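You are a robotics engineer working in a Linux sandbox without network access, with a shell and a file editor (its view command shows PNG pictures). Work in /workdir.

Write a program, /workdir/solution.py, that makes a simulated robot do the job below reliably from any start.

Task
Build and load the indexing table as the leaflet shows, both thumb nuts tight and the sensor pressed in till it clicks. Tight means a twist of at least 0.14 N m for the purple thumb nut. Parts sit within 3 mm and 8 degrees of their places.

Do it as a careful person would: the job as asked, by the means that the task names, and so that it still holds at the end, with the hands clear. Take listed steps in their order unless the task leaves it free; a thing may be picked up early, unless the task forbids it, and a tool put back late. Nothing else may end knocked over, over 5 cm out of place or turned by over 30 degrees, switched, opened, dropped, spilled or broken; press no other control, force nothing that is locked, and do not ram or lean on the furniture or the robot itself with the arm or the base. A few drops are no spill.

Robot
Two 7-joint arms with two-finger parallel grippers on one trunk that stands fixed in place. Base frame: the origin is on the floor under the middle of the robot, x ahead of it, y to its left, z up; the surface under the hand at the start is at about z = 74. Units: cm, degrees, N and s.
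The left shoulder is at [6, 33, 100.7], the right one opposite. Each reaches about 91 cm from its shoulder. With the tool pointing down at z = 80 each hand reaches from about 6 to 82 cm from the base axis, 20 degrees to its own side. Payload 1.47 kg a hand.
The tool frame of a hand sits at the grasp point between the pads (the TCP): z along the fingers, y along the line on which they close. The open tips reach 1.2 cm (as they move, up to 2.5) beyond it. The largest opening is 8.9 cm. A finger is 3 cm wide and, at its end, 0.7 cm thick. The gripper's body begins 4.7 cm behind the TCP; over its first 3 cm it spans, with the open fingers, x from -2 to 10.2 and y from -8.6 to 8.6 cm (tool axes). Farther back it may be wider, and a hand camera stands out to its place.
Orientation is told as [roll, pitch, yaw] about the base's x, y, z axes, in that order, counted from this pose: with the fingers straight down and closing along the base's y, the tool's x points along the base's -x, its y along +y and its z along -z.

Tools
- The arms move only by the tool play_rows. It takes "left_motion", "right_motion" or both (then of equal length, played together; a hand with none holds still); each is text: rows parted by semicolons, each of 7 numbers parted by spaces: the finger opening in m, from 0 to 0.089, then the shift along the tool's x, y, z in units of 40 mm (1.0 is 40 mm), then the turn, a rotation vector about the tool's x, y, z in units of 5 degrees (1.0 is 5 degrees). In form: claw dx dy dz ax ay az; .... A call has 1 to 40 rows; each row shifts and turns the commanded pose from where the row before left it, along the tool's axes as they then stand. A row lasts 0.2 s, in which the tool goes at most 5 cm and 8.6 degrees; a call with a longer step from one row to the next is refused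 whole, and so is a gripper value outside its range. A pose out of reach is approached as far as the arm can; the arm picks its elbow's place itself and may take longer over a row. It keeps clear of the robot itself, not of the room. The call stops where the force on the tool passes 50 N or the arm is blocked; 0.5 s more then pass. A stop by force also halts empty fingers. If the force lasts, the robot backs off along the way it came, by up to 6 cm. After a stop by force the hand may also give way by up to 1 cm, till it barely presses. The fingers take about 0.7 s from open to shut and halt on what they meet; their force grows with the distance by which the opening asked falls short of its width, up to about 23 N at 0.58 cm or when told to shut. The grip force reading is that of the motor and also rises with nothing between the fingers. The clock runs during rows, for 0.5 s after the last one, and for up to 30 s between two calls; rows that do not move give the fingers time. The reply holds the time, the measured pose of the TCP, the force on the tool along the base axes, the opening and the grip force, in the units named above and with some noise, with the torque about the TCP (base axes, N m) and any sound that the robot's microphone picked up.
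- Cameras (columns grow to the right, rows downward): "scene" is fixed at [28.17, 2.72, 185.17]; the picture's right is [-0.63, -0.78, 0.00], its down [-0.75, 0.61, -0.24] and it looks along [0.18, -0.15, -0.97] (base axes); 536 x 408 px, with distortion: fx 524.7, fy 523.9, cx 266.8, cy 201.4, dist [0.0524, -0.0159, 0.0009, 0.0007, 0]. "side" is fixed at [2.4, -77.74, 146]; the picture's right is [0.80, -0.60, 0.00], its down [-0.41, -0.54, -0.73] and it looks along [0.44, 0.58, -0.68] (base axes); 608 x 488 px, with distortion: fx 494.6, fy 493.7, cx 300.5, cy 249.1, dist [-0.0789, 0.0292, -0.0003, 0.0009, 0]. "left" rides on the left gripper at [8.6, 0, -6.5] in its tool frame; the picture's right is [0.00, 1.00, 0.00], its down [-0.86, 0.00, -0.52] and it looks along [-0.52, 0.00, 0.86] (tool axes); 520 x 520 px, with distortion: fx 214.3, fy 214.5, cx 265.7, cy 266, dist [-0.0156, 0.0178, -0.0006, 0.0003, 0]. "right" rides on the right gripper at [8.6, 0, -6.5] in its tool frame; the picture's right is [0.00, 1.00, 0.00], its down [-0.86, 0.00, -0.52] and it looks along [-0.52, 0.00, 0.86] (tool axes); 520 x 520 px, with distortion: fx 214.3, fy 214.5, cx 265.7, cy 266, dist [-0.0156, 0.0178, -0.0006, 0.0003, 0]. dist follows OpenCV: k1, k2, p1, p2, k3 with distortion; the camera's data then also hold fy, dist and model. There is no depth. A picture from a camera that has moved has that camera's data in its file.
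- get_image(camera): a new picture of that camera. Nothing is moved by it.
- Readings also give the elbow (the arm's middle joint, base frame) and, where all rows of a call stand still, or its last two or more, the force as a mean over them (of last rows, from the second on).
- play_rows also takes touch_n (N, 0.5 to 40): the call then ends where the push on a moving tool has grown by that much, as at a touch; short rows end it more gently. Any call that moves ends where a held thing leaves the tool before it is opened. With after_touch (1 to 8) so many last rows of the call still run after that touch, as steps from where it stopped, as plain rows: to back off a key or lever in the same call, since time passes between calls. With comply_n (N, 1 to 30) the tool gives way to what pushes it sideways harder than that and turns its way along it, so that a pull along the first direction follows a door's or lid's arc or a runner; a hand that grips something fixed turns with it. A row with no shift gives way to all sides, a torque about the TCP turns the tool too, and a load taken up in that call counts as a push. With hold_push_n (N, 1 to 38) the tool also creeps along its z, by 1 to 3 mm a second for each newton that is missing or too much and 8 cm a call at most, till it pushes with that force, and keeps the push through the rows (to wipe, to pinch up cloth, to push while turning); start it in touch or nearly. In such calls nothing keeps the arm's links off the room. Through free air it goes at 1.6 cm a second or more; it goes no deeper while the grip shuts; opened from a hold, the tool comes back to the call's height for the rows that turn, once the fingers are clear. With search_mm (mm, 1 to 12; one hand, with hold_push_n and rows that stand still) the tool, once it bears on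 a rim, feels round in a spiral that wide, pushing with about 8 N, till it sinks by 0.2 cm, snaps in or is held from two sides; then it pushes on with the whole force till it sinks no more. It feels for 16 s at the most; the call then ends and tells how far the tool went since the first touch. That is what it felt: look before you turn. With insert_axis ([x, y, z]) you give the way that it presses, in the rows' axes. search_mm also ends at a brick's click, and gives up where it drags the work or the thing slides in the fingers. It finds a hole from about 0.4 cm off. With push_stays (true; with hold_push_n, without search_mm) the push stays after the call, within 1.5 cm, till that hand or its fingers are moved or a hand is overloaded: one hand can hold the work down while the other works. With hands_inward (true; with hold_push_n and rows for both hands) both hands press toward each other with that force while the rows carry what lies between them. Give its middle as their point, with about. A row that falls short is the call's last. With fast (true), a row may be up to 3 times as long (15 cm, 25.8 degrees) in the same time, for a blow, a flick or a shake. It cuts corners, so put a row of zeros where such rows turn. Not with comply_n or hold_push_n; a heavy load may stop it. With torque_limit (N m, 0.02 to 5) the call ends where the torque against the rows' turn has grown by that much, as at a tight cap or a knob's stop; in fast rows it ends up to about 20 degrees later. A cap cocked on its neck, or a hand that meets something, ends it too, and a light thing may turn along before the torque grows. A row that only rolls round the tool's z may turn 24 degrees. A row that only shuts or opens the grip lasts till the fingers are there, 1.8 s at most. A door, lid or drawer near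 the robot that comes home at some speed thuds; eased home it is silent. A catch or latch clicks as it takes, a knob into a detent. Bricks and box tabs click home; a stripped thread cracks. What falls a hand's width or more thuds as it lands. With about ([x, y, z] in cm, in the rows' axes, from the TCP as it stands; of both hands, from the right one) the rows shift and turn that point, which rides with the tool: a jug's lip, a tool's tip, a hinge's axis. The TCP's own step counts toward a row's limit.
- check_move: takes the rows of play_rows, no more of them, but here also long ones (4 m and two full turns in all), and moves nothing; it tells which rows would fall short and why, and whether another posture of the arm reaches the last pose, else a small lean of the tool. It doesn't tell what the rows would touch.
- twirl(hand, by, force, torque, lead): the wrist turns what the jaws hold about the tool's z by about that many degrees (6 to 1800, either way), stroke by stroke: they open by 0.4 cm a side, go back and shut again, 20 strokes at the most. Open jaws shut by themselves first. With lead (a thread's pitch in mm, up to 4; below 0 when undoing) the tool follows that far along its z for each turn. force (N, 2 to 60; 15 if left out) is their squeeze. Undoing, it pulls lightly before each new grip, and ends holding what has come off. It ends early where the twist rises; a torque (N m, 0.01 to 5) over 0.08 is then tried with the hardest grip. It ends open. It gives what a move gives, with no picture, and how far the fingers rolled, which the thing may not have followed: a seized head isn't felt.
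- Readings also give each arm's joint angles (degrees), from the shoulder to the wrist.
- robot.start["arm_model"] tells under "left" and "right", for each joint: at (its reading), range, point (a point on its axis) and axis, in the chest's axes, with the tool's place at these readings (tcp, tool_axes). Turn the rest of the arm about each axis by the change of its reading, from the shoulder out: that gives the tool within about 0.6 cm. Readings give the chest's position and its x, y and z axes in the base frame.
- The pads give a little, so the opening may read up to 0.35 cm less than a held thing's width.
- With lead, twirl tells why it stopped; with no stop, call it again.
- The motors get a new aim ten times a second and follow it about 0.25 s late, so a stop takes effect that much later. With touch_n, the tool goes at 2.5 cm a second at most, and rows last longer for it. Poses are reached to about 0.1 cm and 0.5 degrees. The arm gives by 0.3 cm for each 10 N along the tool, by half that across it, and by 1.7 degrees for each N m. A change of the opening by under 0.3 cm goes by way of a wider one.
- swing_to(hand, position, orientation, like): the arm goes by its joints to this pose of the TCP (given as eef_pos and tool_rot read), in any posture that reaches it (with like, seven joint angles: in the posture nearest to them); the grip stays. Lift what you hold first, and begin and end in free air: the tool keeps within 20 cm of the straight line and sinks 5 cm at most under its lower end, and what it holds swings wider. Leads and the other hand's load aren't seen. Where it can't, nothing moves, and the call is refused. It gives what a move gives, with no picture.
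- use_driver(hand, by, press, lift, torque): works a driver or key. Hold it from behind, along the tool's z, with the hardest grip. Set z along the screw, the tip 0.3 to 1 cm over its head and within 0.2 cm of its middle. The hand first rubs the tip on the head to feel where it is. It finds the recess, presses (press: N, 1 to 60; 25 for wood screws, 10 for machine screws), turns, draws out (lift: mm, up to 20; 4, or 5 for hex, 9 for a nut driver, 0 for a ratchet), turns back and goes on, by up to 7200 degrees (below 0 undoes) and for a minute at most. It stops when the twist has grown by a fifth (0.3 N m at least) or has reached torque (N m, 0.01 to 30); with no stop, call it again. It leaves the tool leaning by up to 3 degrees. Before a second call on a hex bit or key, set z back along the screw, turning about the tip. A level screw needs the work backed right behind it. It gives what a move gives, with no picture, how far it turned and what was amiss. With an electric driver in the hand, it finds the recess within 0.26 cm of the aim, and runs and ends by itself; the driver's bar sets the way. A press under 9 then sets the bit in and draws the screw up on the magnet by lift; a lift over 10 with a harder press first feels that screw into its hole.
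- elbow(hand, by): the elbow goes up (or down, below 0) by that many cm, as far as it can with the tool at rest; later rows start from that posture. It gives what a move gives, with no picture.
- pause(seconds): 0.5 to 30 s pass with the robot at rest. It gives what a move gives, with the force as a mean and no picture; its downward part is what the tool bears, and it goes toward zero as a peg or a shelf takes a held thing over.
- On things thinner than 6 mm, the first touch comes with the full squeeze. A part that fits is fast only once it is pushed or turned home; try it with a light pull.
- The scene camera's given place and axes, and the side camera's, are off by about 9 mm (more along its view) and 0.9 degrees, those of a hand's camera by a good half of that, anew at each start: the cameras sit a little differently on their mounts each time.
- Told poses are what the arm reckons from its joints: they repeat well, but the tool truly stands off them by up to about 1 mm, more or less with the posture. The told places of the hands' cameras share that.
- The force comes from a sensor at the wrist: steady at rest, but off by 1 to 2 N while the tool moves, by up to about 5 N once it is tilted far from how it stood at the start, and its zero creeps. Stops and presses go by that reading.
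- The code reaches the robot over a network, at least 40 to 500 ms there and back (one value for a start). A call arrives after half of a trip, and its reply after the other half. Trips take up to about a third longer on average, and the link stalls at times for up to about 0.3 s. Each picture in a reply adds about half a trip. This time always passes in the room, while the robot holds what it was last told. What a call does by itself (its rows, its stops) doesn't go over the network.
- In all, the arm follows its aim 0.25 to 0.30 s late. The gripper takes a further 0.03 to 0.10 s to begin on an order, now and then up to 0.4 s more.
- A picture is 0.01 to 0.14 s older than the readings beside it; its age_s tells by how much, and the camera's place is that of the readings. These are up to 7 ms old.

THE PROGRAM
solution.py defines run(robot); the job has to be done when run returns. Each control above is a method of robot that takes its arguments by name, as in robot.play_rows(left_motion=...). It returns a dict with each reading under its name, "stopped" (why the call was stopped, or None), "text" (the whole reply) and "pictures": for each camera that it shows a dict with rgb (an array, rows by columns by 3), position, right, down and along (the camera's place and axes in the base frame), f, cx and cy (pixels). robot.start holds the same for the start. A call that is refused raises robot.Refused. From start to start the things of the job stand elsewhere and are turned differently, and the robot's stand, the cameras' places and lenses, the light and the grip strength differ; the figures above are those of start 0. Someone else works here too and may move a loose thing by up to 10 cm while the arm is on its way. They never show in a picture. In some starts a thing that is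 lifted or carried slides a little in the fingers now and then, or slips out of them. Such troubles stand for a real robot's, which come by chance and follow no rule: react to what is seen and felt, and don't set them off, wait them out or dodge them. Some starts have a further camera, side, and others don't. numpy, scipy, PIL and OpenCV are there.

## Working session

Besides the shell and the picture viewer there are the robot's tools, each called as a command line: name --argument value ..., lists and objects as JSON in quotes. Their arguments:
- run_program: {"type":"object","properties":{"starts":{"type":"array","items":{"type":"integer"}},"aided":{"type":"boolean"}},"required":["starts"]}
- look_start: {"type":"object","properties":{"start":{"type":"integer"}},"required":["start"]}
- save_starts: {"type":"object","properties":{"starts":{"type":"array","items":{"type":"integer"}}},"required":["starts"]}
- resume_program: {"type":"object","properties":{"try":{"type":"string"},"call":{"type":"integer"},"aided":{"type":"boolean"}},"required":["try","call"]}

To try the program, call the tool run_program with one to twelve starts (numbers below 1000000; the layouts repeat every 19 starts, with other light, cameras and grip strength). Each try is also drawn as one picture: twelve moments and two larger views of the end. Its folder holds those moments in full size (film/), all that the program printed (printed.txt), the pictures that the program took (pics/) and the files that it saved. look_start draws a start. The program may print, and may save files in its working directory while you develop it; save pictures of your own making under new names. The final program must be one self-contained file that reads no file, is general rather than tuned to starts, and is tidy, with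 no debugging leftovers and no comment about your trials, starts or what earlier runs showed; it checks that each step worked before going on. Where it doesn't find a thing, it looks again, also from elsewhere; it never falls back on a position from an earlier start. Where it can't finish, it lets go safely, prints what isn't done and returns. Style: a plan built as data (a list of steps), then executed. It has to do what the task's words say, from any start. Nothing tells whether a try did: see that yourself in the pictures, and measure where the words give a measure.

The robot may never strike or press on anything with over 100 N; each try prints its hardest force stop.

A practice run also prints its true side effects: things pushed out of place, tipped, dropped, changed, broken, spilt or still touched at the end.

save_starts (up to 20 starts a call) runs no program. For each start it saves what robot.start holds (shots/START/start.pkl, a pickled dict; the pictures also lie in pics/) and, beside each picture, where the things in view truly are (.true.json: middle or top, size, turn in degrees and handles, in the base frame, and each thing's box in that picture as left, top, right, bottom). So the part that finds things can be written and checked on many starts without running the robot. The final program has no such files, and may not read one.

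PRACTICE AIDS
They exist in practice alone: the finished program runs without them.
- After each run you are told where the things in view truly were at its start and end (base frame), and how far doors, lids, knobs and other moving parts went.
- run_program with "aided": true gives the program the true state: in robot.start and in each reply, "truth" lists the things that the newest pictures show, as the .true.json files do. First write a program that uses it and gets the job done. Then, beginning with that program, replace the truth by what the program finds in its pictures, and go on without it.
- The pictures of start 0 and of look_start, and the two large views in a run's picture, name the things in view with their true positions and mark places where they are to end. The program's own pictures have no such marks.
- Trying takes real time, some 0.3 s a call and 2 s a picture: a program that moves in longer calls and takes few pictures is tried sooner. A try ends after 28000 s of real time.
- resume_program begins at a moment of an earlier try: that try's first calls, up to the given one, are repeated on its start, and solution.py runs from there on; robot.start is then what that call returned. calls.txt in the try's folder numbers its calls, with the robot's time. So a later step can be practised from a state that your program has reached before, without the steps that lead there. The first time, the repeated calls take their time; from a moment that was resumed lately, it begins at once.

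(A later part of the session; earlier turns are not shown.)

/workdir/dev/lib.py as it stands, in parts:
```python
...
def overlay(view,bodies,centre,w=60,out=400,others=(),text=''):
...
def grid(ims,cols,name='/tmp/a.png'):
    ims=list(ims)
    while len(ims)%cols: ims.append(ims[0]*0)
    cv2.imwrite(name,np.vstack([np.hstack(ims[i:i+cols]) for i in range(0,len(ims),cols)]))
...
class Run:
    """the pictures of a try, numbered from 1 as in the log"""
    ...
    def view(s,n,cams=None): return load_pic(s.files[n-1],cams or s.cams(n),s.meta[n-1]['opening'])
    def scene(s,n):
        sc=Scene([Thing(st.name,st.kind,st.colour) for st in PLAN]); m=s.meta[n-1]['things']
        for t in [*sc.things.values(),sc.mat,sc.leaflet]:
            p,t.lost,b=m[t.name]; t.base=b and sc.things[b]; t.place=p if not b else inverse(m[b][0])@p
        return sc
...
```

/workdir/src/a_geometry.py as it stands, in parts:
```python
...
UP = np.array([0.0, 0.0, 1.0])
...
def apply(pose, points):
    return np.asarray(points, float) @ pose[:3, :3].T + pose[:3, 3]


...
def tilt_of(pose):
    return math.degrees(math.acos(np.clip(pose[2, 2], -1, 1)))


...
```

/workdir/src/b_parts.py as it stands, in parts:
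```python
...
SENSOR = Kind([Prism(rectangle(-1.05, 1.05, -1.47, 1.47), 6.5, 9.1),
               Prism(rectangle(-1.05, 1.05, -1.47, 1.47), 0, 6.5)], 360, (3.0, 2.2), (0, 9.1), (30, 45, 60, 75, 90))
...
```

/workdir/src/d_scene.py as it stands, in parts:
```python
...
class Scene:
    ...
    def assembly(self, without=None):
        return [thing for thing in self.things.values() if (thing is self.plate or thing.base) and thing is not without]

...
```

run_program --starts '[66,72,63,75,57,58,59,60,61]'

```text
start 66: the program ran to its end; ended at 1609 s after 468 calls; force stops 0; side effects: none; picture: runs/020_start66/film.png
truly, at the start (base frame, cm): spindle plate middle [42.3, -16.4, 80.2], turned -90.0 degrees; brass bush middle [45.0, 7.7, 76.0], turned -170.0 degrees; brass bush middle [25.6, -9.7, 76.0], turned -175.0 degrees; orange drive wheel middle [50.6, 18.7, 77.4], turned -164.0 degrees; white star wheel middle [34.8, 15.5, 77.3], turned -45.0 degrees; round table plate middle [47.9, -54.6, 76.5], turned 33.0 degrees; blue nest cup middle [54.1, -32.1, 76.3], turned 20.0 degrees; blue nest cup middle [32.0, -58.3, 75.5], turned -80.0 degrees; blue nest cup middle [44.9, -34.1, 76.3], turned -146.0 degrees; blue nest cup middle [30.1, -19.4, 76.3], turned 119.0 degrees; red test slug middle [44.4, -41.7, 76.4], turned -161.0 degrees; black test slug middle [22.9, -21.3, 76.4], turned -98.0 degrees; yellow test slug middle [32.9, -42.5, 76.4], turned 159.0 degrees; purple thumb nut middle [30.2, -8.2, 75.9], turned -163.0 degrees; purple thumb nut middle [51.5, 6.4, 75.9], turned 147.0 degrees; green-headed sensor middle [56.4, -5.8, 78.6], turned -28.0 degrees
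truly, at the end (base frame, cm): spindle plate middle [42.3, -16.4, 80.2], turned -90.0 degrees; brass bush middle [42.3, -22.5, 77.2], turned -128.0 degrees; brass bush middle [42.3, -14.0, 77.2], turned 95.0 degrees; orange drive wheel middle [42.3, -23.5, 80.2], turned -89.0 degrees; white star wheel middle [42.3, -14.0, 80.1], turned 1.0 degrees; round table plate middle [42.2, -14.0, 82.7], turned 0.0 degrees; blue nest cup middle [38.1, -14.0, 82.6], turned 86.0 degrees; blue nest cup middle [42.3, -9.8, 82.6], turned -35.0 degrees; blue nest cup middle [46.5, -13.9, 82.6], turned -20.0 degrees; blue nest cup middle [42.2, -18.2, 82.6], turned 120.0 degrees; red test slug middle [42.2, -9.7, 83.8], turned 161.0 degrees; black test slug middle [38.1, -14.1, 83.8], turned -42.0 degrees; yellow test slug middle [46.5, -13.9, 83.8], turned -138.0 degrees; purple thumb nut middle [42.3, -22.5, 83.3], turned 163.0 degrees; purple thumb nut middle [42.3, -14.0, 84.8], turned -149.0 degrees; green-headed sensor middle [42.4, -5.3, 81.0], turned -90.0 degrees
Mishap with the black slug: the fingers did not close on the black slug.
The indexing table is built and loaded.
145 pictures 2023 s

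start 72: the program ran to its end; ended at 1629 s after 507 calls; force stops 0; side effects: none; picture: runs/020_start72/film.png
truly, at the start (base frame, cm): spindle plate middle [42.6, -5.7, 80.2], turned -89.0 degrees; brass bush middle [24.5, 15.7, 76.0], turned -125.0 degrees; brass bush middle [36.9, 18.1, 76.0], turned -68.0 degrees; orange drive wheel middle [43.8, 29.8, 77.4], turned 167.0 degrees; white star wheel middle [26.2, 23.6, 77.3], turned -179.0 degrees; round table plate middle [51.1, -30.1, 76.5], turned -9.0 degrees; blue nest cup middle [30.2, -33.8, 76.3], turned 129.0 degrees; blue nest cup middle [25.8, -24.7, 76.3], turned 52.0 degrees; blue nest cup middle [25.9, -46.0, 76.3], turned 120.0 degrees; blue nest cup middle [30.5, -10.9, 76.3], turned -177.0 degrees; red test slug middle [49.8, -41.3, 76.4], turned 96.0 degrees; black test slug middle [23.7, -0.8, 76.4], turned 4.0 degrees; yellow test slug middle [32.0, -45.1, 76.4], turned -23.0 degrees; purple thumb nut middle [30.9, -19.0, 75.9], turned 136.0 degrees; purple thumb nut middle [55.6, 11.3, 75.2], turned 91.0 degrees; green-headed sensor middle [53.2, 3.7, 79.8], turned 7.0 degrees
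truly, at the end (base frame, cm): spindle plate middle [42.6, -5.7, 80.2], turned -89.0 degrees; brass bush middle [42.7, -11.8, 77.2], turned -72.0 degrees; brass bush middle [42.5, -3.3, 77.2], turned -122.0 degrees; orange drive wheel middle [42.6, -12.9, 80.2], turned -89.0 degrees; white star wheel middle [42.5, -3.3, 80.1], turned 90.0 degrees; round table plate middle [42.6, -3.3, 82.7], turned -90.0 degrees; blue nest cup middle [38.3, -3.3, 82.6], turned 129.0 degrees; blue nest cup middle [42.6, -7.6, 82.6], turned -58.0 degrees; blue nest cup middle [42.5, 0.9, 82.6], turned -158.0 degrees; blue nest cup middle [46.7, -3.3, 82.6], turned 116.0 degrees; red test slug middle [42.6, 0.9, 83.8], turned -82.0 degrees; black test slug middle [38.3, -3.3, 83.8], turned -139.0 degrees; yellow test slug middle [46.7, -3.2, 83.8], turned 138.0 degrees; purple thumb nut middle [42.5, -3.3, 84.8], turned 136.0 degrees; purple thumb nut middle [42.6, -11.8, 83.3], turned -125.0 degrees; green-headed sensor middle [42.5, 5.4, 81.0], turned -89.0 degrees
Mishap with the drive wheel: the drive wheel has moved.
The indexing table is built and loaded.
155 pictures 1975 s

start 63: the program ran to its end; ended at 2254 s after 720 calls; force stops 0; side effects: none; picture: runs/020_start63/film.png
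truly, at the start (base frame, cm): spindle plate middle [42.5, -16.1, 80.2], turned -90.0 degrees; brass bush middle [53.8, -4.3, 76.0], turned -147.0 degrees; brass bush middle [54.4, -28.1, 76.0], turned -9.0 degrees; orange drive wheel middle [56.8, 15.1, 77.0], turned 85.0 degrees; white star wheel middle [32.2, 20.7, 77.3], turned -78.0 degrees; round table plate middle [44.3, -43.5, 76.5], turned -154.0 degrees; blue nest cup middle [26.4, -20.4, 76.3], turned -83.0 degrees; blue nest cup middle [33.9, -55.7, 76.3], turned 122.0 degrees; blue nest cup middle [30.2, -30.1, 76.3], turned 120.0 degrees; blue nest cup middle [26.7, -58.9, 75.1], turned 61.0 degrees; red test slug middle [29.5, -48.0, 76.4], turned 73.0 degrees; black test slug middle [23.3, -40.8, 76.4], turned -18.0 degrees; yellow test slug middle [30.8, 3.4, 76.4], turned -13.0 degrees; purple thumb nut middle [56.0, -17.2, 75.3], turned 74.0 degrees; purple thumb nut middle [31.6, -13.6, 75.9], turned -174.0 degrees; green-headed sensor middle [31.8, -19.6, 79.8], turned -177.0 degrees
truly, at the end (base frame, cm): spindle plate middle [42.5, -16.1, 80.2], turned -90.0 degrees; brass bush middle [42.6, -22.2, 77.2], turned 22.0 degrees; brass bush middle [42.5, -13.7, 77.2], turned -133.0 degrees; orange drive wheel middle [42.5, -23.3, 80.2], turned -90.0 degrees; white star wheel middle [42.5, -13.6, 80.1], turned 180.0 degrees; round table plate middle [42.5, -13.6, 82.7], turned 89.0 degrees; blue nest cup middle [42.4, -17.8, 82.6], turned -178.0 degrees; blue nest cup middle [42.6, -9.5, 82.6], turned 143.0 degrees; blue nest cup middle [46.7, -13.7, 82.6], turned 162.0 degrees; blue nest cup middle [38.4, -13.6, 82.6], turned -34.0 degrees; red test slug middle [42.6, -9.5, 83.8], turned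 105.0 degrees; black test slug middle [38.4, -13.5, 83.8], turned 39.0 degrees; yellow test slug middle [46.7, -13.6, 83.8], turned -131.0 degrees; purple thumb nut middle [42.5, -22.2, 83.3], turned -58.0 degrees; purple thumb nut middle [42.5, -13.7, 84.8], turned 142.0 degrees; green-headed sensor middle [42.6, -5.0, 81.0], turned -90.0 degrees
Mishap with the drive wheel: the drive wheel has moved.
Mishap with the drive wheel: a part slipped out of the fingers.
Mishap with the cup by the sensor: a part slipped out of the fingers.
Mishap with the cup by the sensor: the cup by the sensor does not go home.
Mishap with the red slug: a part slipped out of the fingers.
The indexing table is built and loaded.
229 pictures 2811 s

start 75: the program ran to its end; ended at 1518 s after 481 calls; force stops 0; side effects: none; picture: runs/020_start75/film.png
truly, at the start (base frame, cm): spindle plate middle [46.0, -4.7, 80.2], turned -10.0 degrees; brass bush middle [62.8, -7.8, 76.0], turned -95.0 degrees; brass bush middle [67.7, 19.7, 74.8], turned -22.0 degrees; orange drive wheel middle [60.6, 30.4, 77.4], turned 153.0 degrees; white star wheel middle [38.4, 24.0, 77.3], turned 128.0 degrees; round table plate middle [56.3, -39.7, 76.5], turned -90.0 degrees; blue nest cup middle [38.4, -22.0, 76.3], turned -33.0 degrees; blue nest cup middle [38.1, -46.8, 76.3], turned 1.0 degrees; blue nest cup middle [46.7, -23.7, 76.3], turned -1.0 degrees; blue nest cup middle [55.4, -18.1, 76.3], turned 81.0 degrees; red test slug middle [42.1, -34.3, 76.4], turned -149.0 degrees; black test slug middle [66.0, -24.6, 75.2], turned -111.0 degrees; yellow test slug middle [34.1, 11.6, 76.4], turned 135.0 degrees; purple thumb nut middle [56.9, 19.7, 75.9], turned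 -59.0 degrees; purple thumb nut middle [54.7, 13.1, 75.9], turned 161.0 degrees; green-headed sensor middle [32.8, -37.2, 79.8], turned 4.0 degrees
truly, at the end (base frame, cm): spindle plate middle [46.0, -4.7, 80.2], turned -10.0 degrees; brass bush middle [52.0, -5.6, 77.2], turned -27.0 degrees; brass bush middle [43.6, -4.3, 77.2], turned 42.0 degrees; orange drive wheel middle [53.1, -5.8, 80.2], turned -10.0 degrees; white star wheel middle [43.7, -4.3, 80.1], turned 170.0 degrees; round table plate middle [43.7, -4.3, 82.7], turned -9.0 degrees; blue nest cup middle [43.0, -8.4, 82.6], turned 85.0 degrees; blue nest cup middle [39.6, -3.6, 82.6], turned 46.0 degrees; blue nest cup middle [44.4, -0.1, 82.6], turned 127.0 degrees; blue nest cup middle [47.8, -5.0, 82.6], turned -48.0 degrees; red test slug middle [39.6, -3.7, 83.8], turned 117.0 degrees; black test slug middle [43.1, -8.4, 83.8], turned -103.0 degrees; yellow test slug middle [44.4, -0.2, 83.8], turned -143.0 degrees; purple thumb nut middle [43.6, -4.3, 84.8], turned -93.0 degrees; purple thumb nut middle [52.0, -5.7, 83.3], turned -127.0 degrees; green-headed sensor middle [35.1, -2.7, 81.0], turned -9.0 degrees
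Mishap with the sensor: a part has swung in the fingers.
Mishap with the sensor: a part has swung in the fingers.
Mishap with the sensor: a part has swung in the fingers.
The indexing table is built and loaded.
144 pictures 1828 s

start 57: the program ran to its end; ended at 1665 s after 463 calls; force stops 0; side effects: none; picture: runs/020_start57/film.png
truly, at the start (base frame, cm): spindle plate middle [52.3, -11.4, 80.2], turned -90.0 degrees; brass bush middle [33.6, -3.7, 76.0], turned 148.0 degrees; brass bush middle [66.3, -3.1, 74.8], turned -159.0 degrees; orange drive wheel middle [61.1, 13.5, 77.4], turned -160.0 degrees; white star wheel middle [41.7, 27.7, 77.3], turned 167.0 degrees; round table plate middle [48.9, -41.4, 76.5], turned 39.0 degrees; blue nest cup middle [65.8, -29.8, 75.6], turned -168.0 degrees; blue nest cup middle [38.2, -15.8, 76.3], turned -123.0 degrees; blue nest cup middle [66.3, -24.2, 75.1], turned 15.0 degrees; blue nest cup middle [36.5, -23.2, 76.3], turned -100.0 degrees; red test slug middle [33.4, -45.2, 76.4], turned -117.0 degrees; black test slug middle [34.6, -55.0, 75.5], turned -176.0 degrees; yellow test slug middle [34.9, -36.8, 76.4], turned 51.0 degrees; purple thumb nut middle [35.8, 10.9, 75.9], turned -114.0 degrees; purple thumb nut middle [39.1, 0.8, 75.9], turned -75.0 degrees; green-headed sensor middle [66.5, -38.8, 78.6], turned -120.0 degrees
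truly, at the end (base frame, cm): spindle plate middle [52.3, -11.4, 80.2], turned -90.0 degrees; brass bush middle [52.3, -17.5, 77.2], turned 130.0 degrees; brass bush middle [52.3, -9.0, 77.2], turned -151.0 degrees; orange drive wheel middle [52.3, -18.4, 80.2], turned -90.0 degrees; white star wheel middle [52.3, -8.9, 80.1], turned 91.0 degrees; round table plate middle [52.3, -8.9, 82.7], turned 90.0 degrees; blue nest cup middle [56.5, -8.9, 82.6], turned 11.0 degrees; blue nest cup middle [52.3, -4.7, 82.6], turned -165.0 degrees; blue nest cup middle [52.3, -13.2, 82.6], turned -49.0 degrees; blue nest cup middle [48.2, -8.9, 82.6], turned 106.0 degrees; red test slug middle [52.3, -4.7, 83.8], turned -130.0 degrees; black test slug middle [48.2, -8.9, 83.8], turned -57.0 degrees; yellow test slug middle [56.6, -8.8, 83.8], turned -89.0 degrees; purple thumb nut middle [52.3, -17.5, 83.3], turned -161.0 degrees; purple thumb nut middle [52.3, -9.0, 84.8], turned -22.0 degrees; green-headed sensor middle [52.4, -0.3, 81.0], turned -90.0 degrees
The indexing table is built and loaded.
145 pictures 1902 s

start 58: the program ran to its end; ended at 1594 s after 488 calls; force stops 0; side effects: none; picture: runs/020_start58/film.png
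truly, at the start (base frame, cm): spindle plate middle [42.5, -10.5, 80.2], turned -92.0 degrees; brass bush middle [53.8, 1.0, 76.0], turned -152.0 degrees; brass bush middle [25.9, -16.6, 76.0], turned 30.0 degrees; orange drive wheel middle [49.6, 15.2, 77.4], turned 171.0 degrees; white star wheel middle [29.3, 23.6, 77.3], turned 54.0 degrees; round table plate middle [53.9, -44.7, 76.5], turned -104.0 degrees; blue nest cup middle [30.9, -9.4, 76.3], turned 176.0 degrees; blue nest cup middle [24.1, -51.8, 75.6], turned 170.0 degrees; blue nest cup middle [41.2, -27.3, 76.3], turned -81.0 degrees; blue nest cup middle [28.2, -28.3, 76.3], turned -154.0 degrees; red test slug middle [47.6, -28.1, 76.4], turned 121.0 degrees; black test slug middle [34.1, -54.4, 75.2], turned 6.0 degrees; yellow test slug middle [22.3, -41.3, 76.4], turned -12.0 degrees; purple thumb nut middle [32.1, 4.6, 75.9], turned 165.0 degrees; purple thumb nut middle [31.1, -14.9, 75.9], turned 37.0 degrees; green-headed sensor middle [26.1, -33.8, 79.8], turned -127.0 degrees
truly, at the end (base frame, cm): spindle plate middle [42.5, -10.5, 80.2], turned -92.0 degrees; brass bush middle [42.3, -16.6, 77.2], turned -168.0 degrees; brass bush middle [42.6, -8.1, 77.2], turned 72.0 degrees; orange drive wheel middle [42.3, -17.6, 80.2], turned -90.0 degrees; white star wheel middle [42.6, -8.1, 80.1], turned -92.0 degrees; round table plate middle [42.6, -8.1, 82.7], turned 178.0 degrees; blue nest cup middle [42.7, -3.9, 82.6], turned -108.0 degrees; blue nest cup middle [42.5, -12.4, 82.6], turned -13.0 degrees; blue nest cup middle [46.8, -8.2, 82.6], turned 7.0 degrees; blue nest cup middle [38.4, -8.0, 82.6], turned 132.0 degrees; red test slug middle [42.7, -3.8, 83.8], turned -64.0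 degrees; black test slug middle [38.4, -8.0, 83.8], turned 163.0 degrees; yellow test slug middle [46.7, -8.2, 83.8], turned -166.0 degrees; purple thumb nut middle [42.5, -8.1, 84.8], turned -106.0 degrees; purple thumb nut middle [42.3, -16.6, 83.3], turned 63.0 degrees; green-headed sensor middle [42.9, 0.6, 81.0], turned -92.0 degrees
Mishap with the bush on the tall spindle: the bush on the tall spindle has moved.
Mishap with the drive wheel: a part slipped out of the fingers.
Mishap with the red slug: a part slipped out of the fingers.
The indexing table is built and loaded.
155 pictures 1942 s

start 59: the program ran to its end; ended at 1535 s after 490 calls; force stops 0; side effects: none; picture: runs/020_start59/film.png
truly, at the start (base frame, cm): spindle plate middle [47.3, -16.4, 80.2], turned -90.0 degrees; brass bush middle [61.6, -24.4, 74.8], turned 55.0 degrees; brass bush middle [62.0, -4.3, 74.8], turned 102.0 degrees; orange drive wheel middle [51.7, 11.3, 77.4], turned 91.0 degrees; white star wheel middle [35.5, 20.5, 77.3], turned -147.0 degrees; round table plate middle [56.3, -52.8, 76.5], turned 140.0 degrees; blue nest cup middle [46.5, -39.4, 76.3], turned 101.0 degrees; blue nest cup middle [58.4, -30.7, 76.3], turned 164.0 degrees; blue nest cup middle [40.6, -52.0, 76.3], turned -147.0 degrees; blue nest cup middle [39.0, -40.4, 76.3], turned -77.0 degrees; red test slug middle [29.4, -42.6, 76.4], turned 103.0 degrees; black test slug middle [40.3, -58.9, 75.2], turned -51.0 degrees; yellow test slug middle [35.1, -6.5, 76.4], turned 132.0 degrees; purple thumb nut middle [31.6, -12.8, 75.9], turned -77.0 degrees; purple thumb nut middle [28.2, -18.5, 75.9], turned -80.0 degrees; green-headed sensor middle [57.1, -40.7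, 79.8], turned -171.0 degrees
truly, at the end (base frame, cm): spindle plate middle [47.3, -16.4, 80.2], turned -90.0 degrees; brass bush middle [47.3, -14.0, 77.2], turned -87.0 degrees; brass bush middle [47.3, -22.5, 77.2], turned -58.0 degrees; orange drive wheel middle [47.3, -23.5, 80.2], turned -91.0 degrees; white star wheel middle [47.3, -14.0, 80.1], turned 0.0 degrees; round table plate middle [47.3, -14.0, 82.7], turned 0.0 degrees; blue nest cup middle [51.5, -14.0, 82.6], turned 138.0 degrees; blue nest cup middle [43.1, -13.9, 82.6], turned -175.0 degrees; blue nest cup middle [47.3, -9.8, 82.6], turned 124.0 degrees; blue nest cup middle [47.3, -18.1, 82.6], turned 67.0 degrees; red test slug middle [47.3, -9.8, 83.8], turned 60.0 degrees; black test slug middle [43.1, -13.9, 83.8], turned 153.0 degrees; yellow test slug middle [51.6, -14.1, 83.8], turned 34.0 degrees; purple thumb nut middle [47.3, -14.0, 84.8], turned -13.0 degrees; purple thumb nut middle [47.3, -22.5, 83.3], turned 165.0 degrees; green-headed sensor middle [47.5, -5.3, 81.0], turned -90.0 degrees
Mishap with the table plate: a part slipped out of the fingers.
Mishap with the black slug: a part slipped out of the fingers.
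Mishap with the sensor: a part slipped out of the fingers.
The indexing table is built and loaded.
150 pictures 1888 s

start 60: the program ran to its end; ended at 1753 s after 521 calls; force stops 0; side effects: none; picture: runs/020_start60/film.png
truly, at the start (base frame, cm): spindle plate middle [62.3, -6.4, 80.2], turned -90.0 degrees; brass bush middle [68.5, 15.6, 76.0], turned -32.0 degrees; brass bush middle [64.7, 19.8, 76.0], turned 126.0 degrees; orange drive wheel middle [72.9, 27.9, 77.4], turned 82.0 degrees; white star wheel middle [56.0, 21.8, 77.3], turned 168.0 degrees; round table plate middle [69.6, -36.3, 76.5], turned 50.0 degrees; blue nest cup middle [56.6, -31.7, 76.3], turned 93.0 degrees; blue nest cup middle [76.3, -11.4, 75.1], turned 3.0 degrees; blue nest cup middle [46.6, -48.3, 75.3], turned 80.0 degrees; blue nest cup middle [45.2, -21.4, 76.3], turned -46.0 degrees; red test slug middle [57.9, -48.8, 75.2], turned 80.0 degrees; black test slug middle [44.8, -15.6, 76.4], turned -103.0 degrees; yellow test slug middle [50.4, -10.2, 76.4], turned 118.0 degrees; purple thumb nut middle [77.1, 2.5, 74.7], turned -61.0 degrees; purple thumb nut middle [51.5, 11.2, 75.9], turned -121.0 degrees; green-headed sensor middle [74.2, -18.4, 79.8], turned -55.0 degrees
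truly, at the end (base frame, cm): spindle plate middle [62.3, -6.4, 80.2], turned -90.0 degrees; brass bush middle [62.3, -12.4, 77.2], turned -86.0 degrees; brass bush middle [62.3, -3.9, 77.2], turned 107.0 degrees; orange drive wheel middle [62.3, -13.5, 80.2], turned -90.0 degrees; white star wheel middle [62.3, -4.0, 80.1], turned -91.0 degrees; round table plate middle [62.4, -4.0, 82.7], turned -91.0 degrees; blue nest cup middle [58.2, -3.9, 82.6], turned 54.0 degrees; blue nest cup middle [66.6, -4.0, 82.6], turned -8.0 degrees; blue nest cup middle [62.4, 0.2, 82.6], turned 95.0 degrees; blue nest cup middle [62.3, -8.1, 82.6], turned -176.0 degrees; red test slug middle [62.4, 0.1, 83.8], turned 34.0 degrees; black test slug middle [58.3, -3.9, 83.8], turned 103.0 degrees; yellow test slug middle [66.5, -3.9, 83.8], turned 17.0 degrees; purple thumb nut middle [62.3, -12.5, 83.3], turned 178.0 degrees; purple thumb nut middle [62.3, -4.0, 84.8], turned 120.0 degrees; green-headed sensor middle [62.5, 4.7, 81.0], turned -90.0 degrees
Mishap with the cup by the drive wheel: a part has swung in the fingers.
The indexing table is built and loaded.
157 pictures 2145 s

start 61: the program ran to its end; ended at 1517 s after 449 calls; force stops 0; side effects: none; picture: runs/020_start61/film.png
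truly, at the start (base frame, cm): spindle plate middle [47.3, -6.4, 80.2], turned -90.0 degrees; brass bush middle [60.4, -21.3, 74.8], turned -59.0 degrees; brass bush middle [31.3, -11.2, 76.0], turned -20.0 degrees; orange drive wheel middle [57.7, 29.1, 77.4], turned 65.0 degrees; white star wheel middle [32.6, 32.4, 77.3], turned 3.0 degrees; round table plate middle [57.0, -43.3, 76.5], turned -21.0 degrees; blue nest cup middle [32.0, -49.4, 75.1], turned 98.0 degrees; blue nest cup middle [48.1, -25.1, 76.3], turned 76.0 degrees; blue nest cup middle [32.5, -40.4, 76.3], turned 46.0 degrees; blue nest cup middle [29.9, -30.3, 76.3], turned 41.0 degrees; red test slug middle [39.4, -50.7, 75.5], turned -3.0 degrees; black test slug middle [44.2, -33.1, 76.4], turned -135.0 degrees; yellow test slug middle [33.2, -6.1, 76.4], turned 139.0 degrees; purple thumb nut middle [32.7, -0.1, 75.9], turned -118.0 degrees; purple thumb nut middle [29.6, 9.4, 75.9], turned 32.0 degrees; green-headed sensor middle [36.6, -17.8, 79.8], turned 44.0 degrees
truly, at the end (base frame, cm): spindle plate middle [47.3, -6.4, 80.2], turned -90.0 degrees; brass bush middle [47.3, -12.5, 77.2], turned -70.0 degrees; brass bush middle [47.3, -4.0, 77.2], turned -48.0 degrees; orange drive wheel middle [47.3, -13.5, 80.2], turned -90.0 degrees; white star wheel middle [47.3, -4.0, 80.1], turned -90.0 degrees; round table plate middle [47.4, -4.0, 82.7], turned -180.0 degrees; blue nest cup middle [47.4, 0.3, 82.6], turned -99.0 degrees; blue nest cup middle [43.2, -4.0, 82.6], turned 95.0 degrees; blue nest cup middle [51.6, -4.0, 82.6], turned 54.0 degrees; blue nest cup middle [47.3, -8.2, 82.6], turned 117.0 degrees; red test slug middle [47.4, 0.3, 83.8], turned -135.0 degrees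; black test slug middle [43.2, -3.9, 83.8], turned 152.0 degrees; yellow test slug middle [51.6, -4.0, 83.8], turned 1.0 degrees; purple thumb nut middle [47.3, -4.0, 84.8], turned -151.0 degrees; purple thumb nut middle [47.3, -12.5, 83.3], turned 14.0 degrees; green-headed sensor middle [47.5, 4.7, 81.0], turned -90.0 degrees
The indexing table is built and loaded.
140 pictures 1775 s
```

```bash
cd /workdir; dev/lg.sh 020_start75 "===== sensor" 60; cat dev/lg.sh
```

```text
#!/bin/sh
# lg.sh run_dir from_pattern count
uniq /workdir/runs/$1/log.txt | sed -n "/===== $2/,\$p" | head -${3:-40} | cut -c1-190
```

```bash
cd /workdir; dev/lg.sh 020_start63 "cup by the sensor" 45; echo; dev/lg.sh 020_start66 "black slug" 25
```

```text
[1175 p102] ===== cup by the sensor 1310
[1189 p105] find cup by the sensor [0.8] [ 33.93 -55.72  76.1 ] 0.0 -177.43 0.59
[1189 p105] move cup by the sensor right final 0.83 pitch 0 leans 0 0 gaps 0.9 0.9 lift -0.0 held [ 0.   -0.    3.42] 1.01
[1197 p106] last look [-0.   -0.04 -0.  ] 0.7 1.0
[1203 p107] gripped 3.67 [ 0.07 -0.09 -0.13] [0.02 0.03 0.  ] 0.53
[1209 p107] TROUBLE a part slipped out of the fingers [-33.9 -16.1  -5.1 145.   -1.9  51.1 125.2]
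[1221 p110] find cup by the sensor [0.24, -0.71, 0.04, -1.48] NO 1.99
[1235 p113] find cup by the sensor [0.48, -0.74, 0.12, 0.0, -1.67, -1.31] [ 32.75 -60.26  74.9 ] 0.0 -170.97 2.64
[1249 p116] find cup by the sensor [0.49, 0.49, -0.57, -1.3, 0.49, 0.49] [ 32.86 -60.17  74.9 ] 0.0 -92.03 3.26
[1268 p119] find cup by the sensor [0.72] [ 32.75 -60.19  75.47] 179.04 23.82 0.73
[1280 p122] find cup by the sensor [0.47, 0.47, -1.31, 0.47] [ 32.7  -60.27  74.9 ] 0.0 -162.98 2.82
[1301 p125] find cup by the sensor [0.0, 0.01, 0.1, -1.05, -1.48] NO 3.22
[1318 p128] find cup by the sensor [0.0, -0.41, 0.0, 0.0, 0.0, 0.0] NO 0.62
[1340 p131] find cup by the sensor [0.09, -0.17] NO 2.97
[1360 p134] find cup by the sensor [] NO 0.21
[1382 p137] find cup by the sensor [] NO 0.2
[1395 p140] find cup by the sensor [] NO 0.16
[1395 p140] move cup by the sensor right final 1.83 pitch 0 leans 0 0 gaps 0.9 0.9 lift -0.0 held [-0.5  -0.    3.42] 1.22
[1415 p141] last look [ 0.04 -0.28 -0.  ] 0.4 1.0
[1421 p142] gripped 3.67 [0.08 0.01 0.02] [0.22 0.01 0.  ] 0.35
[1439 p143] load [ 0.   -0.    0.04] [ 0.03  0.02 -0.  ] 0.4
[1439 p143]  swung [ 0.43 -0.7   0.12] [-29.78 -16.72  -0.06] 0.44
[1439 p143] plate [ 0.01 -0.06  0.  ] -89.57 0.67
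[1439 p143]   drive wheel -0.95 0.08
[1439 p143]   table plate -0.15 0.61
[1441 p143]  miss [ 0.04  0.05 -0.  ] [-0.02  0.1   0.02]
[1441 p143]  at [-0.05  0.03  1.7 ] 0.01 
[1444 p143]  at [-0.11  0.04  0.74] 0.01 d): the force on the tool changed by as much as was 
[1444 p144] load [ 0.   -0.   -0.01] [ 0.02  0.01 -0.  ] 0.39
[1444 p144]  swung [ 0.58 -0.95 -0.47] [-28.51 -15.96  -0.02] 0.44
[1444 p144]  at [-0.11  0.04  0.72] 0.0 d): the force on the tool changed by as much as was 
[1462 p144]  at [ 0.08 -0.04  0.63] 0.0 
[1478 p144]  at [0.29 0.23 0.67] 0.0 
[1478 p144] TROUBLE the cup by the sensor does not go home [ 44.9   2.6 -12.1 133.9   0.6  43.4 -85.1]
[1496 p145] load [-0.01 -0.    0.03] [ 0.01 -0.03 -0.  ] 0.4
[1496 p145]  swung [-0.07  0.04 -0.03] [-0.15  0.55 -0.02] 0.44
[1530 p148] find cup by the sensor [0.78] [27.67 14.03 76.63] 179.68 71.83 0.66
[1530 p148] move cup by the sensor left RELAY 22.14 pitch 135 leans 45 45 gaps 0.9 0.9 lift 0.4 held [ 0.06 -0.    1.16] 2.0
[1547 p149] last look [-0.02 -0.05  0.  ] 0.69 1.0
[1554 p150] gripped 3.67 [ 0.07 -0.02  0.24] [ 0.02 -0.05  0.02] 0.69
[1577 p151] load [ 0.01 -0.    0.09] [0.05 0.   0.12] 0.56
[1597 p154] find cup by the sensor [0.75] [35.7  12.59 77.08] 84.68 -90.59 0.75
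[1597 p154] move cup by the sensor left RELAY 8.63 pitch 45 leans 40 30 gaps 0.9 0.9 lift -0.0 held [-1.06 -0.    2.83] 1.94
[1610 p155] last look [ 0.02  0.11 -0.  ] 0.64 0.76
[1617 p156] gripped 3.67 [ 0.06 -0.06  0.07] [ 0.16  0.   -0.13] 0.43

[1292 p111] ===== black slug 1595
[1316 p114] find black slug [0.62, 0.62, -1.18, -1.58, -0.37, -0.5, 0.01] [ 22.78 -21.36  76.4 ] 0.0 172.79 2.66
[1316 p114] move black slug left final 6.06 pitch 15 leans 15 15 gaps 0.9 0.9 lift -0.0 held [ 1.31 -0.    4.03] 11.46
[1342 p115] last look [ 0.02 -0.01  0.  ] 0.76 1.0
[1351 p115] TROUBLE the fingers did not close on the black slug [ 39.7  34.3  32.1 108.9  -5.   37.4 108.5]
[1373 p118] find black slug [0.02, 0.81] [ 27.65 -24.52  76.4 ] 0.0 95.84 1.08
[1390 p121] find black slug [0.75] [ 27.63 -24.53  76.4 ] 0.0 45.3 0.68
[1390 p121] move black slug left final 3.38 pitch 0 leans 0 0 gaps 0.9 0.9 lift -0.0 held [ 0.   -0.    3.92] 6.36
[1407 p122] last look [ 0.01 -0.01  0.  ] 0.57 1.0
[1414 p123] gripped 3.0 [-0.14 -0.12  0.15] [-0.12  0.01 -0.  ] 0.5
[1426 p124] load [ 0.   -0.   -0.01] [-0.03 -0.03  0.  ] 0.59
[1426 p124] plate [ 0.02 -0.04  0.  ] -89.88 0.63
[1426 p124]   drive wheel 0.46 0.59
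[1426 p124]   table plate -3.94 0.64
[1429 p124]  miss [ 0.04 -0.03 -0.06] [-0.22  0.02  0.32]
[1429 p124]  at [0.04 0.04 2.14] 0 
[1434 p124]  at [ 0.04  0.04 -0.1 ] 0 
[1438 p125] plate [-0.02 -0.01  0.  ] -89.8 0.62
[1438 p125]   drive wheel 0.38 0.61
[1438 p125]   table plate -3.47 0.61
[1438 p125] seated [0.05 0.12 0.11] [-0.59  0.31  0.11] 0.66
[1438 p125] ===== yellow slug 1773
[1465 p128] find yellow slug [0.84] [ 32.85 -42.46  76.4 ] 0.0 -30.05 0.51
[1465 p128] move yellow slug right final 2.83 pitch 0 leans 0 0 gaps 0.9 0.9 lift -0.0 held [-0.   -0.    3.92] 4.58
[1479 p129] last look [0.02 0.   0.  ] 0.85 0.74
```

```bash
cd /workdir; dev/lg.sh 020_start75 "sensor" 60; cat dev/lib.py; cat dev/t6.py
```

```text
[1307 p125] ===== sensor 1524
[1324 p128] find sensor [0.74] [ 32.82 -37.34  83.  ] 0.0 5.01 1.24
[1324 p128] move sensor right final 1.39 pitch 15 leans 15 15 gaps 0.9 0.9 lift -0.0 held [ 1.24 -0.    7.65] 7.05
[1340 p129] last look [ 0.03 -0.04  0.  ] 0.82 0.93
[1346 p130] gripped 3.0 [ 0.07 -0.01 -0.01] [-0.12 -0.02  0.03] 0.71
[1360 p131] load [-0.   -0.01  0.13] [ 0.09 -0.08 -0.03] 0.38
[1360 p131]  swung [ 3.23 -0.53  0.39] [ -5.27 -25.45  -0.46] 0.81
[1360 p131] TROUBLE a part has swung in the fingers [-18.9  10.9  60.4 125.9   2.7  57.9  49.6]
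[1374 p132] load [-0.   -0.    0.03] [ 0.01 -0.11 -0.02] 0.4
[1374 p132]  swung [-1.47  0.79  0.36] [ 6.15  9.56 -0.26] 0.59
[1374 p132] TROUBLE a part has swung in the fingers [ 2.5 46.9 50.  93.6  6.5 63.2 71.6]
[1397 p133] load [-0.    0.   -0.01] [-0.02 -0.01 -0.03] 0.48
[1397 p133]  swung [ 1.46 -0.05  0.53] [ -0.62 -15.3    0.67] 0.81
[1397 p133] TROUBLE a part has swung in the fingers [ 14.1  32.3  57.6 113.5 -69.4  58.5 -70.7]
[1422 p134] load [ 0.   -0.01  0.01] [-0.03 -0.02  0.01] 0.85
[1451 p137] find sensor [0.74] [38.3  13.84 83.  ] 0.0 -89.99 0.98
[1451 p137] move sensor left final 0.27 pitch 0 leans 0 0 gaps 0.9 0.9 lift -0.0 held [ 0.   -0.    8.72] 0.69
[1458 p138] last look [ 0.04 -0.02 -0.  ] 0.78 0.76
[1464 p139] gripped 3.0 [ 0.01 -0.    0.04] [-0.03  0.04 -0.  ] 0.69
[1479 p140] load [ 0.   -0.    0.01] [-0.    0.03 -0.12] 0.6
[1479 p140] plate [ 0.12 -0.18 -0.  ] -9.31 0.59
[1479 p140]   drive wheel -0.64 0.0
[1479 p140]   table plate -0.06 0.59
[1481 p140]  miss [-0.    0.03  0.01] [-0.09  0.13  0.13]
[1481 p140]  at [-0.02  0.01  2.21] 0 
[1486 p140]  at [-0.08  0.   -0.04] 0 ): the force on the tool changed by as much as was a
[1490 p141] plate [0.   0.01 0.  ] -9.42 0.61
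[1490 p141]   drive wheel -0.64 0.0
[1490 p141]   table plate 0.13 0.6
[1490 p141] seated [-0.03  0.03  0.05] [ 0.11 -0.11  0.06] 0.81
[1500 p144] plate [-0.05 -0.01  0.  ] -9.39 0.71
[1500 p144]   drive wheel -0.46 0.74
[1500 p144]   table plate 0.05 0.71
[1500 p144] seated [ 0.01 -0.01 -0.06] [-0.76  0.18 -0.52] 0.77
[1500 p144] seated [-0.04  0.03  0.14] [-0.26  0.16  0.28] 0.83
[1500 p144] seated [-0.04 -0.    0.09] [-0.17 -0.55  0.02] 0.83
[1500 p144] seated [ 0.01 -0.02 -0.02] [-0.15 -0.07 -0.35] 0.75
[1500 p144] seated [ 0.03 -0.02  0.02] [-0.26  0.67 -0.11] 0.81
[1500 p144] seated [0.05 0.04 0.01] [-0.33  0.27 -0.02] 0.57
[1500 p144] seated [ 0.07 -0.    0.  ] [-0.31  0.11  0.3 ] 0.86
[1500 p144] seated [-0.04  0.05  0.13] [-0.13  0.34 -1.01] 0.77
import glob,pickle,json,sys,time
for f in sorted(glob.glob('/workdir/src/*.py')): exec(compile(open(f).read(),f,'exec'))
np.set_printoptions(precision=2,suppress=True,linewidth=170)
def overlay(view,bodies,centre,w=60,out=400,others=(),text=''):
    x,y=view.project(np.array(centre,float)) if centre is not None else (260,260); s=out/(2*w)
    M=np.array([[s,0,out/2-s*x],[0,s,out/2-s*y]])
    im=cv2.warpAffine((255*(view.smooth[:,:,::-1]/255)**.8).astype('u1'),M,(out,out),flags=cv2.INTER_CUBIC)
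    for i,(pr,pose) in enumerate(bodies):
        e=by_edges([(pr,np.eye(4))],[b for j,b in enumerate(bodies) if j!=i]+list(others))(view,pose,2)
        if not len(e.points): continue
        for p,o,wt in zip(view.project(e.points),e.offsets,e.weights):
            q=M@np.r_[p,1]; cv2.circle(im,(int(q[0]*16),int(q[1]*16)),16,(0,255,0) if abs(o)<1 and wt>.3 else (0,0,255),-1,cv2.LINE_AA,4)
    im=im[::-1,::-1].copy(); cv2.putText(im,text,(3,14),0,.45,(0,255,255),1); return im
def grid(ims,cols,name='/tmp/a.png'):
    ims=list(ims)
    while len(ims)%cols: ims.append(ims[0]*0)
    cv2.imwrite(name,np.vstack([np.hstack(ims[i:i+cols]) for i in range(0,len(ims),cols)]))
KIND={'spindle plate':(PLATE,'grey'),'brass bush':(BUSH,'brass'),'orange drive wheel':(DRIVE,'orange'),'white star wheel':(STAR,'grey'),'round table plate':(TABLE,'grey'),'blue nest cup':(CUP,'blue'),'red test slug':(SLUG,'red'),'black test slug':(SLUG,'black'),'yellow test slug':(SLUG,'yellow'),'purple thumb nut':(NUT,'purple'),'green-headed sensor':(SENSOR,'green')}
def true_pose(t):
    k=KIND[t['name']][0]
    off={DRIVE:(1.0,0),SENSOR:(.08,.15)}.get(k,(0,0))
    return shift(*t['centre'])@turn(z=t['yaw'])@shift(-off[0],-off[1],-t['size'][2]/2)
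def centre_of(th):
    off={DRIVE:(1.0,0),SENSOR:(.08,.15)}.get(th.kind,(0,0))
    return apply(th.pose,[*off,th.kind.height/2])
def compare(th,T):
    c=[t for t in T if KIND.get(t['name'])==(th.kind,th.colour)]
    t=min(c,key=lambda t:np.linalg.norm(centre_of(th)-t['centre']))
    return centre_of(th)-t['centre'],tilt_of(th.pose),t['tilt'],(wrap(yaw_of(th.pose)-t['yaw'],th.kind.period) if th.kind.period>15 and t['tilt']<20 else 0)
def load_pic(path,cams,opening=3):
    j=json.load(open(path[:-4]+'.json')); j['rgb']=cv2.imread(path)[:,:,::-1].copy()
    return View(j,cams['left' if 'left' in path else 'right'],opening)
class Run:
    """the pictures of a try, numbered from 1 as in the log"""
    def __init__(s,name):
        s.dir='/workdir/runs/'+name; s.meta=pickle.load(open(s.dir+'/pics.pkl','rb'))
        s.files=sorted(glob.glob(s.dir+'/pics/*.png'),key=lambda f:int(f.split('/')[-1].split('_')[0]))
        s.files=s.files[len(s.files)-len(s.meta):]
    def cams(s,n):
        cams={}
        for k,(c,g) in s.meta[max(n-1,min(15,len(s.meta)-1))]['cams'].items(): cams[k]=Camera(); cams[k].correction,cams[k].gain=c,g
        return cams
    def view(s,n,cams=None): return load_pic(s.files[n-1],cams or s.cams(n),s.meta[n-1]['opening'])
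    def scene(s,n):
        sc=Scene([Thing(st.name,st.kind,st.colour) for st in PLAN]); m=s.meta[n-1]['things']
        for t in [*sc.things.values(),sc.mat,sc.leaflet]:
            p,t.lost,b=m[t.name]; t.base=b and sc.things[b]; t.place=p if not b else inverse(m[b][0])@p
        return sc
def hsv(v): return cv2.cvtColor(v.smooth*np.float32(v.camera.gain),cv2.COLOR_RGB2HSV)
def triples(r):
    """(first picture number, step name, thing with its final measured pose) for each look_around before a take"""
    for i,m in enumerate(r.meta):
        if m['tag']=='take' and r.meta[i-1]['tag']=='look_at' and i+1<len(r.meta) and r.meta[i+1]['tag']=='take':
            yield i-2,m['step'],r.scene(i+1)
def maskim(v,col,c,w,out):
    keep=v.smooth; m=v.mask(col)>127; e=m^(cv2.erode(m.astype('u1'),np.ones((2,2)))>0)
    v.smooth=keep.copy(); v.smooth[e]=(255,0,255); im=overlay(v,[],c,w,out); v.smooth=keep; return im
RUNS=lambda pat='*': [f.split('/')[-2] for f in sorted(glob.glob(f'/workdir/runs/{pat}/pics.pkl'))]
from lib import *
rows=[]
for name in RUNS('01[789]*')[int(sys.argv[1])::2]:
    r=Run(name)
    takes=[i for i,m in enumerate(r.meta) if m['tag']=='take' and m['step']=='black slug']
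    if name=='019_start28': true,end=np.array([22.9,-21.3,76.4]),len(r.meta)
    elif takes: true,end=r.scene(takes[0]+1).things['black slug'].middle,takes[0]
    else: continue
    groups=[list(range(1,15))]; i=14
    while i<end:
        if r.meta[i]['tag']=='look_at': groups.append([i+1,i+2,i+3]); i+=3
        else: i+=1
    for g in groups:
        cams=r.cams(max(g[-1],16)); vs=[r.view(n,cams) for n in g]; sc=r.scene(max(g[-1],15)); t=sc.things['black slug']; t.lost=True
        if len(g)>3: chart=Chart(vs,WORKSPACE)
        else:
            c=np.mean([v.eye+v.pose[:3,2]*(76-v.eye[2])/v.pose[2,2]*.6 for v in vs],0); chart=Chart(vs,np.repeat(c[:2],2)+23*np.array([-1,1,-1,1]))
        seen=sum(v.shows(v.project(true)) and np.linalg.norm(v.eye-true)<32 for v in vs); hit=False
        if seen<2 and g[-1]%4: continue
        for k,guess in enumerate(islice(sc.guesses(t,chart),8)):
            pose,merit=sc.measure(t,vs,guess); mid=apply(pose,1.2*UP)
            w=sorted([v for v in vs if v.shows(v.project(mid))],key=lambda v:np.linalg.norm(v.eye-mid))[:4]
            if len(w)<2 or sc.taken(mid,t): continue
            ok=np.linalg.norm(mid-true)<1; hit|=ok
            ins,sp=t.colour_seen(w,pose),[t.colour_seen([v],pose,1.35) for v in w]
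            near=[o.body for o in sc.known(t) if np.linalg.norm(o.middle-mid)<o.kind.radius+4.5]
            geo=sc.doubt(t,w,pose,near)-.9*max(np.percentile(sp,25)-.08,0)
            rows.append((name[-2:],g[-1],k,ok,merit,fit(w,[sc.edges_of(t,near)],pose,AT_REST,(2,))[1],fit(w,t.outlines(),pose,AT_REST,(3,))[1],ins,np.median(sp),min(sp),geo,tilt_of(pose),*mid))
        if seen>=3 and not hit: print('no candidate',name,g[-1],seen)
    print('done',name,flush=True); pickle.dump(rows,open(f'/tmp/rows{sys.argv[1]}.pkl','wb'))
```

```bash
cd /workdir/dev; export OMP_NUM_THREADS=1 OPENBLAS_NUM_THREADS=1; cat > v3.py <<'E'
from lib import *
r=Run(sys.argv[1]); ims=[]
for n in map(int,sys.argv[2:]):
    v=r.view(n); m=r.meta[n-1]; b=[]
    if m['load']: b=[(r.scene(n).things[m['load']].kind.prisms, v.tool@m['held'])]
    ims.append(overlay(v,b,None,260,400,text=f"{n} {m['tag']}")); print(n,m['tag'],v.tool[:3,3],180-tilt_of(v.tool),m['opening'])
grid(ims,3)
E
python v3.py 020_start75 129 130 131 132 133 134; grep -n "" ../runs/020_start75/calls.txt | awk -F'[ :]' '1' | sed -n '405,450p' | cut -c1-220
```

```text
129 take [ 33.63 -37.33  86.84] 15.309506710208439 4.8
130 take [ 33.7  -37.33  82.91] 14.720534441731076 3.0
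131 bring [36.   -2.88 87.31] 14.900581168702558 3.0
132 set_down [39.   13.15 85.74] 41.17028443771511 3.0
133 set_down [36.97 13.96 85.77] 29.339439592922275 3.0
134 set_down [38.19 13.2  85.79] 14.344630882936087 3.0
405:405 1303.4 s play_rows
406:406 1303.5 s get_image
407:407 1305.3 s play_rows
408:408 1307.1 s play_rows
409:409 1307.2 s get_image
410:410 1312.4 s play_rows
411:411 1313.9 s play_rows
412:412 1313.9 s get_image
413:413 1317.7 s play_rows
414:414 1317.8 s get_image
415:415 1323.6 s play_rows
416:416 1323.6 s get_image
417:417 1337.5 s play_rows
418:418 1339.8 s play_rows
419:419 1339.8 s get_image
420:420 1341.3 s play_rows
421:421 1344.7 s play_rows
422:422 1346.1 s play_rows
423:423 1346.2 s get_image
424:424 1352.1 s play_rows
425:425 1356.8 s play_rows
426:426 1360.5 s play_rows
427:427 1360.6 s get_image
428:428 1362.0 s play_rows
429:429 1366.0 s play_rows
430:430 1370.6 s play_rows
431:431 1374.0 s play_rows
432:432 1374.0 s get_image
433:433 1375.4 s play_rows
434:434 1380.0 s play_rows
435:435 1389.0 s play_rows
436:436 1393.8 s play_rows
437:437 1397.4 s play_rows
438:438 1397.5 s get_image
439:439 1398.8 s play_rows
440:440 1403.2 s play_rows
441:441 1412.2 s play_rows
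442:442 1418.6 s play_rows
443:443 1422.0 s play_rows
444:444 1422.1 s get_image
445:445 1423.6 s play_rows
446:446 1427.1 s play_rows
447:447 1428.3 s play_rows
448:448 1430.7 s play_rows
449:449 1436.2 s play_rows
450:450 1438.2 s swing_to
```

View /tmp/a.png

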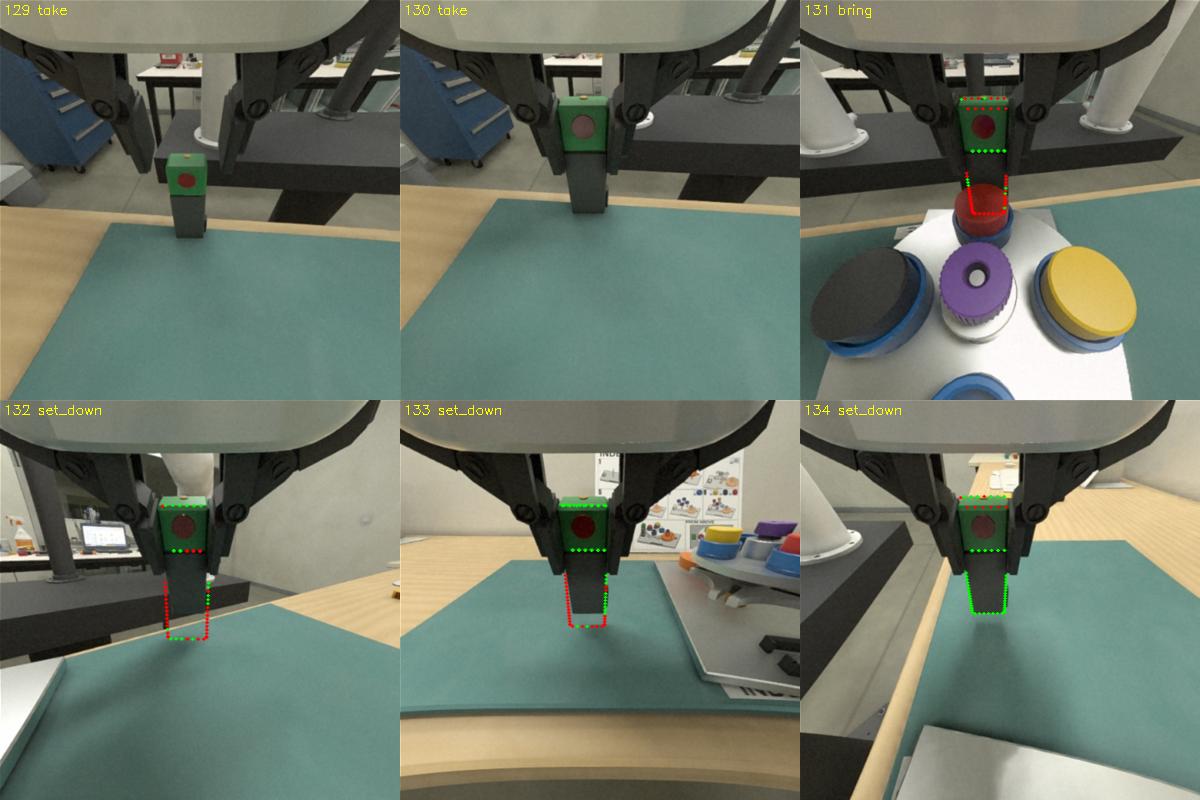

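```bash
cd /workdir/dev; export OMP_NUM_THREADS=1 OPENBLAS_NUM_THREADS=1; cat > v4.py <<'E'
from lib import *
ims=[]
for name in ['020_start75','019_start37','020_start57','020_start61']:
    r=Run(name)
    n=[i+1 for i,m in enumerate(r.meta) if m['tag']=='bring' and m['load']=='sensor'][0]
    held=r.meta[n-1]['held']
    for k in (n-1,n):
        v=r.view(k); pose=v.tool@held
        ims.append(overlay(v,[(SENSOR.prisms,pose)],apply(pose,5.5*UP),95,380,others=[t.body for t in r.scene(n).assembly()],text=f"{name} {k}"))
grid(ims,4)
E
python v4.py
```

```text
(no output)
```

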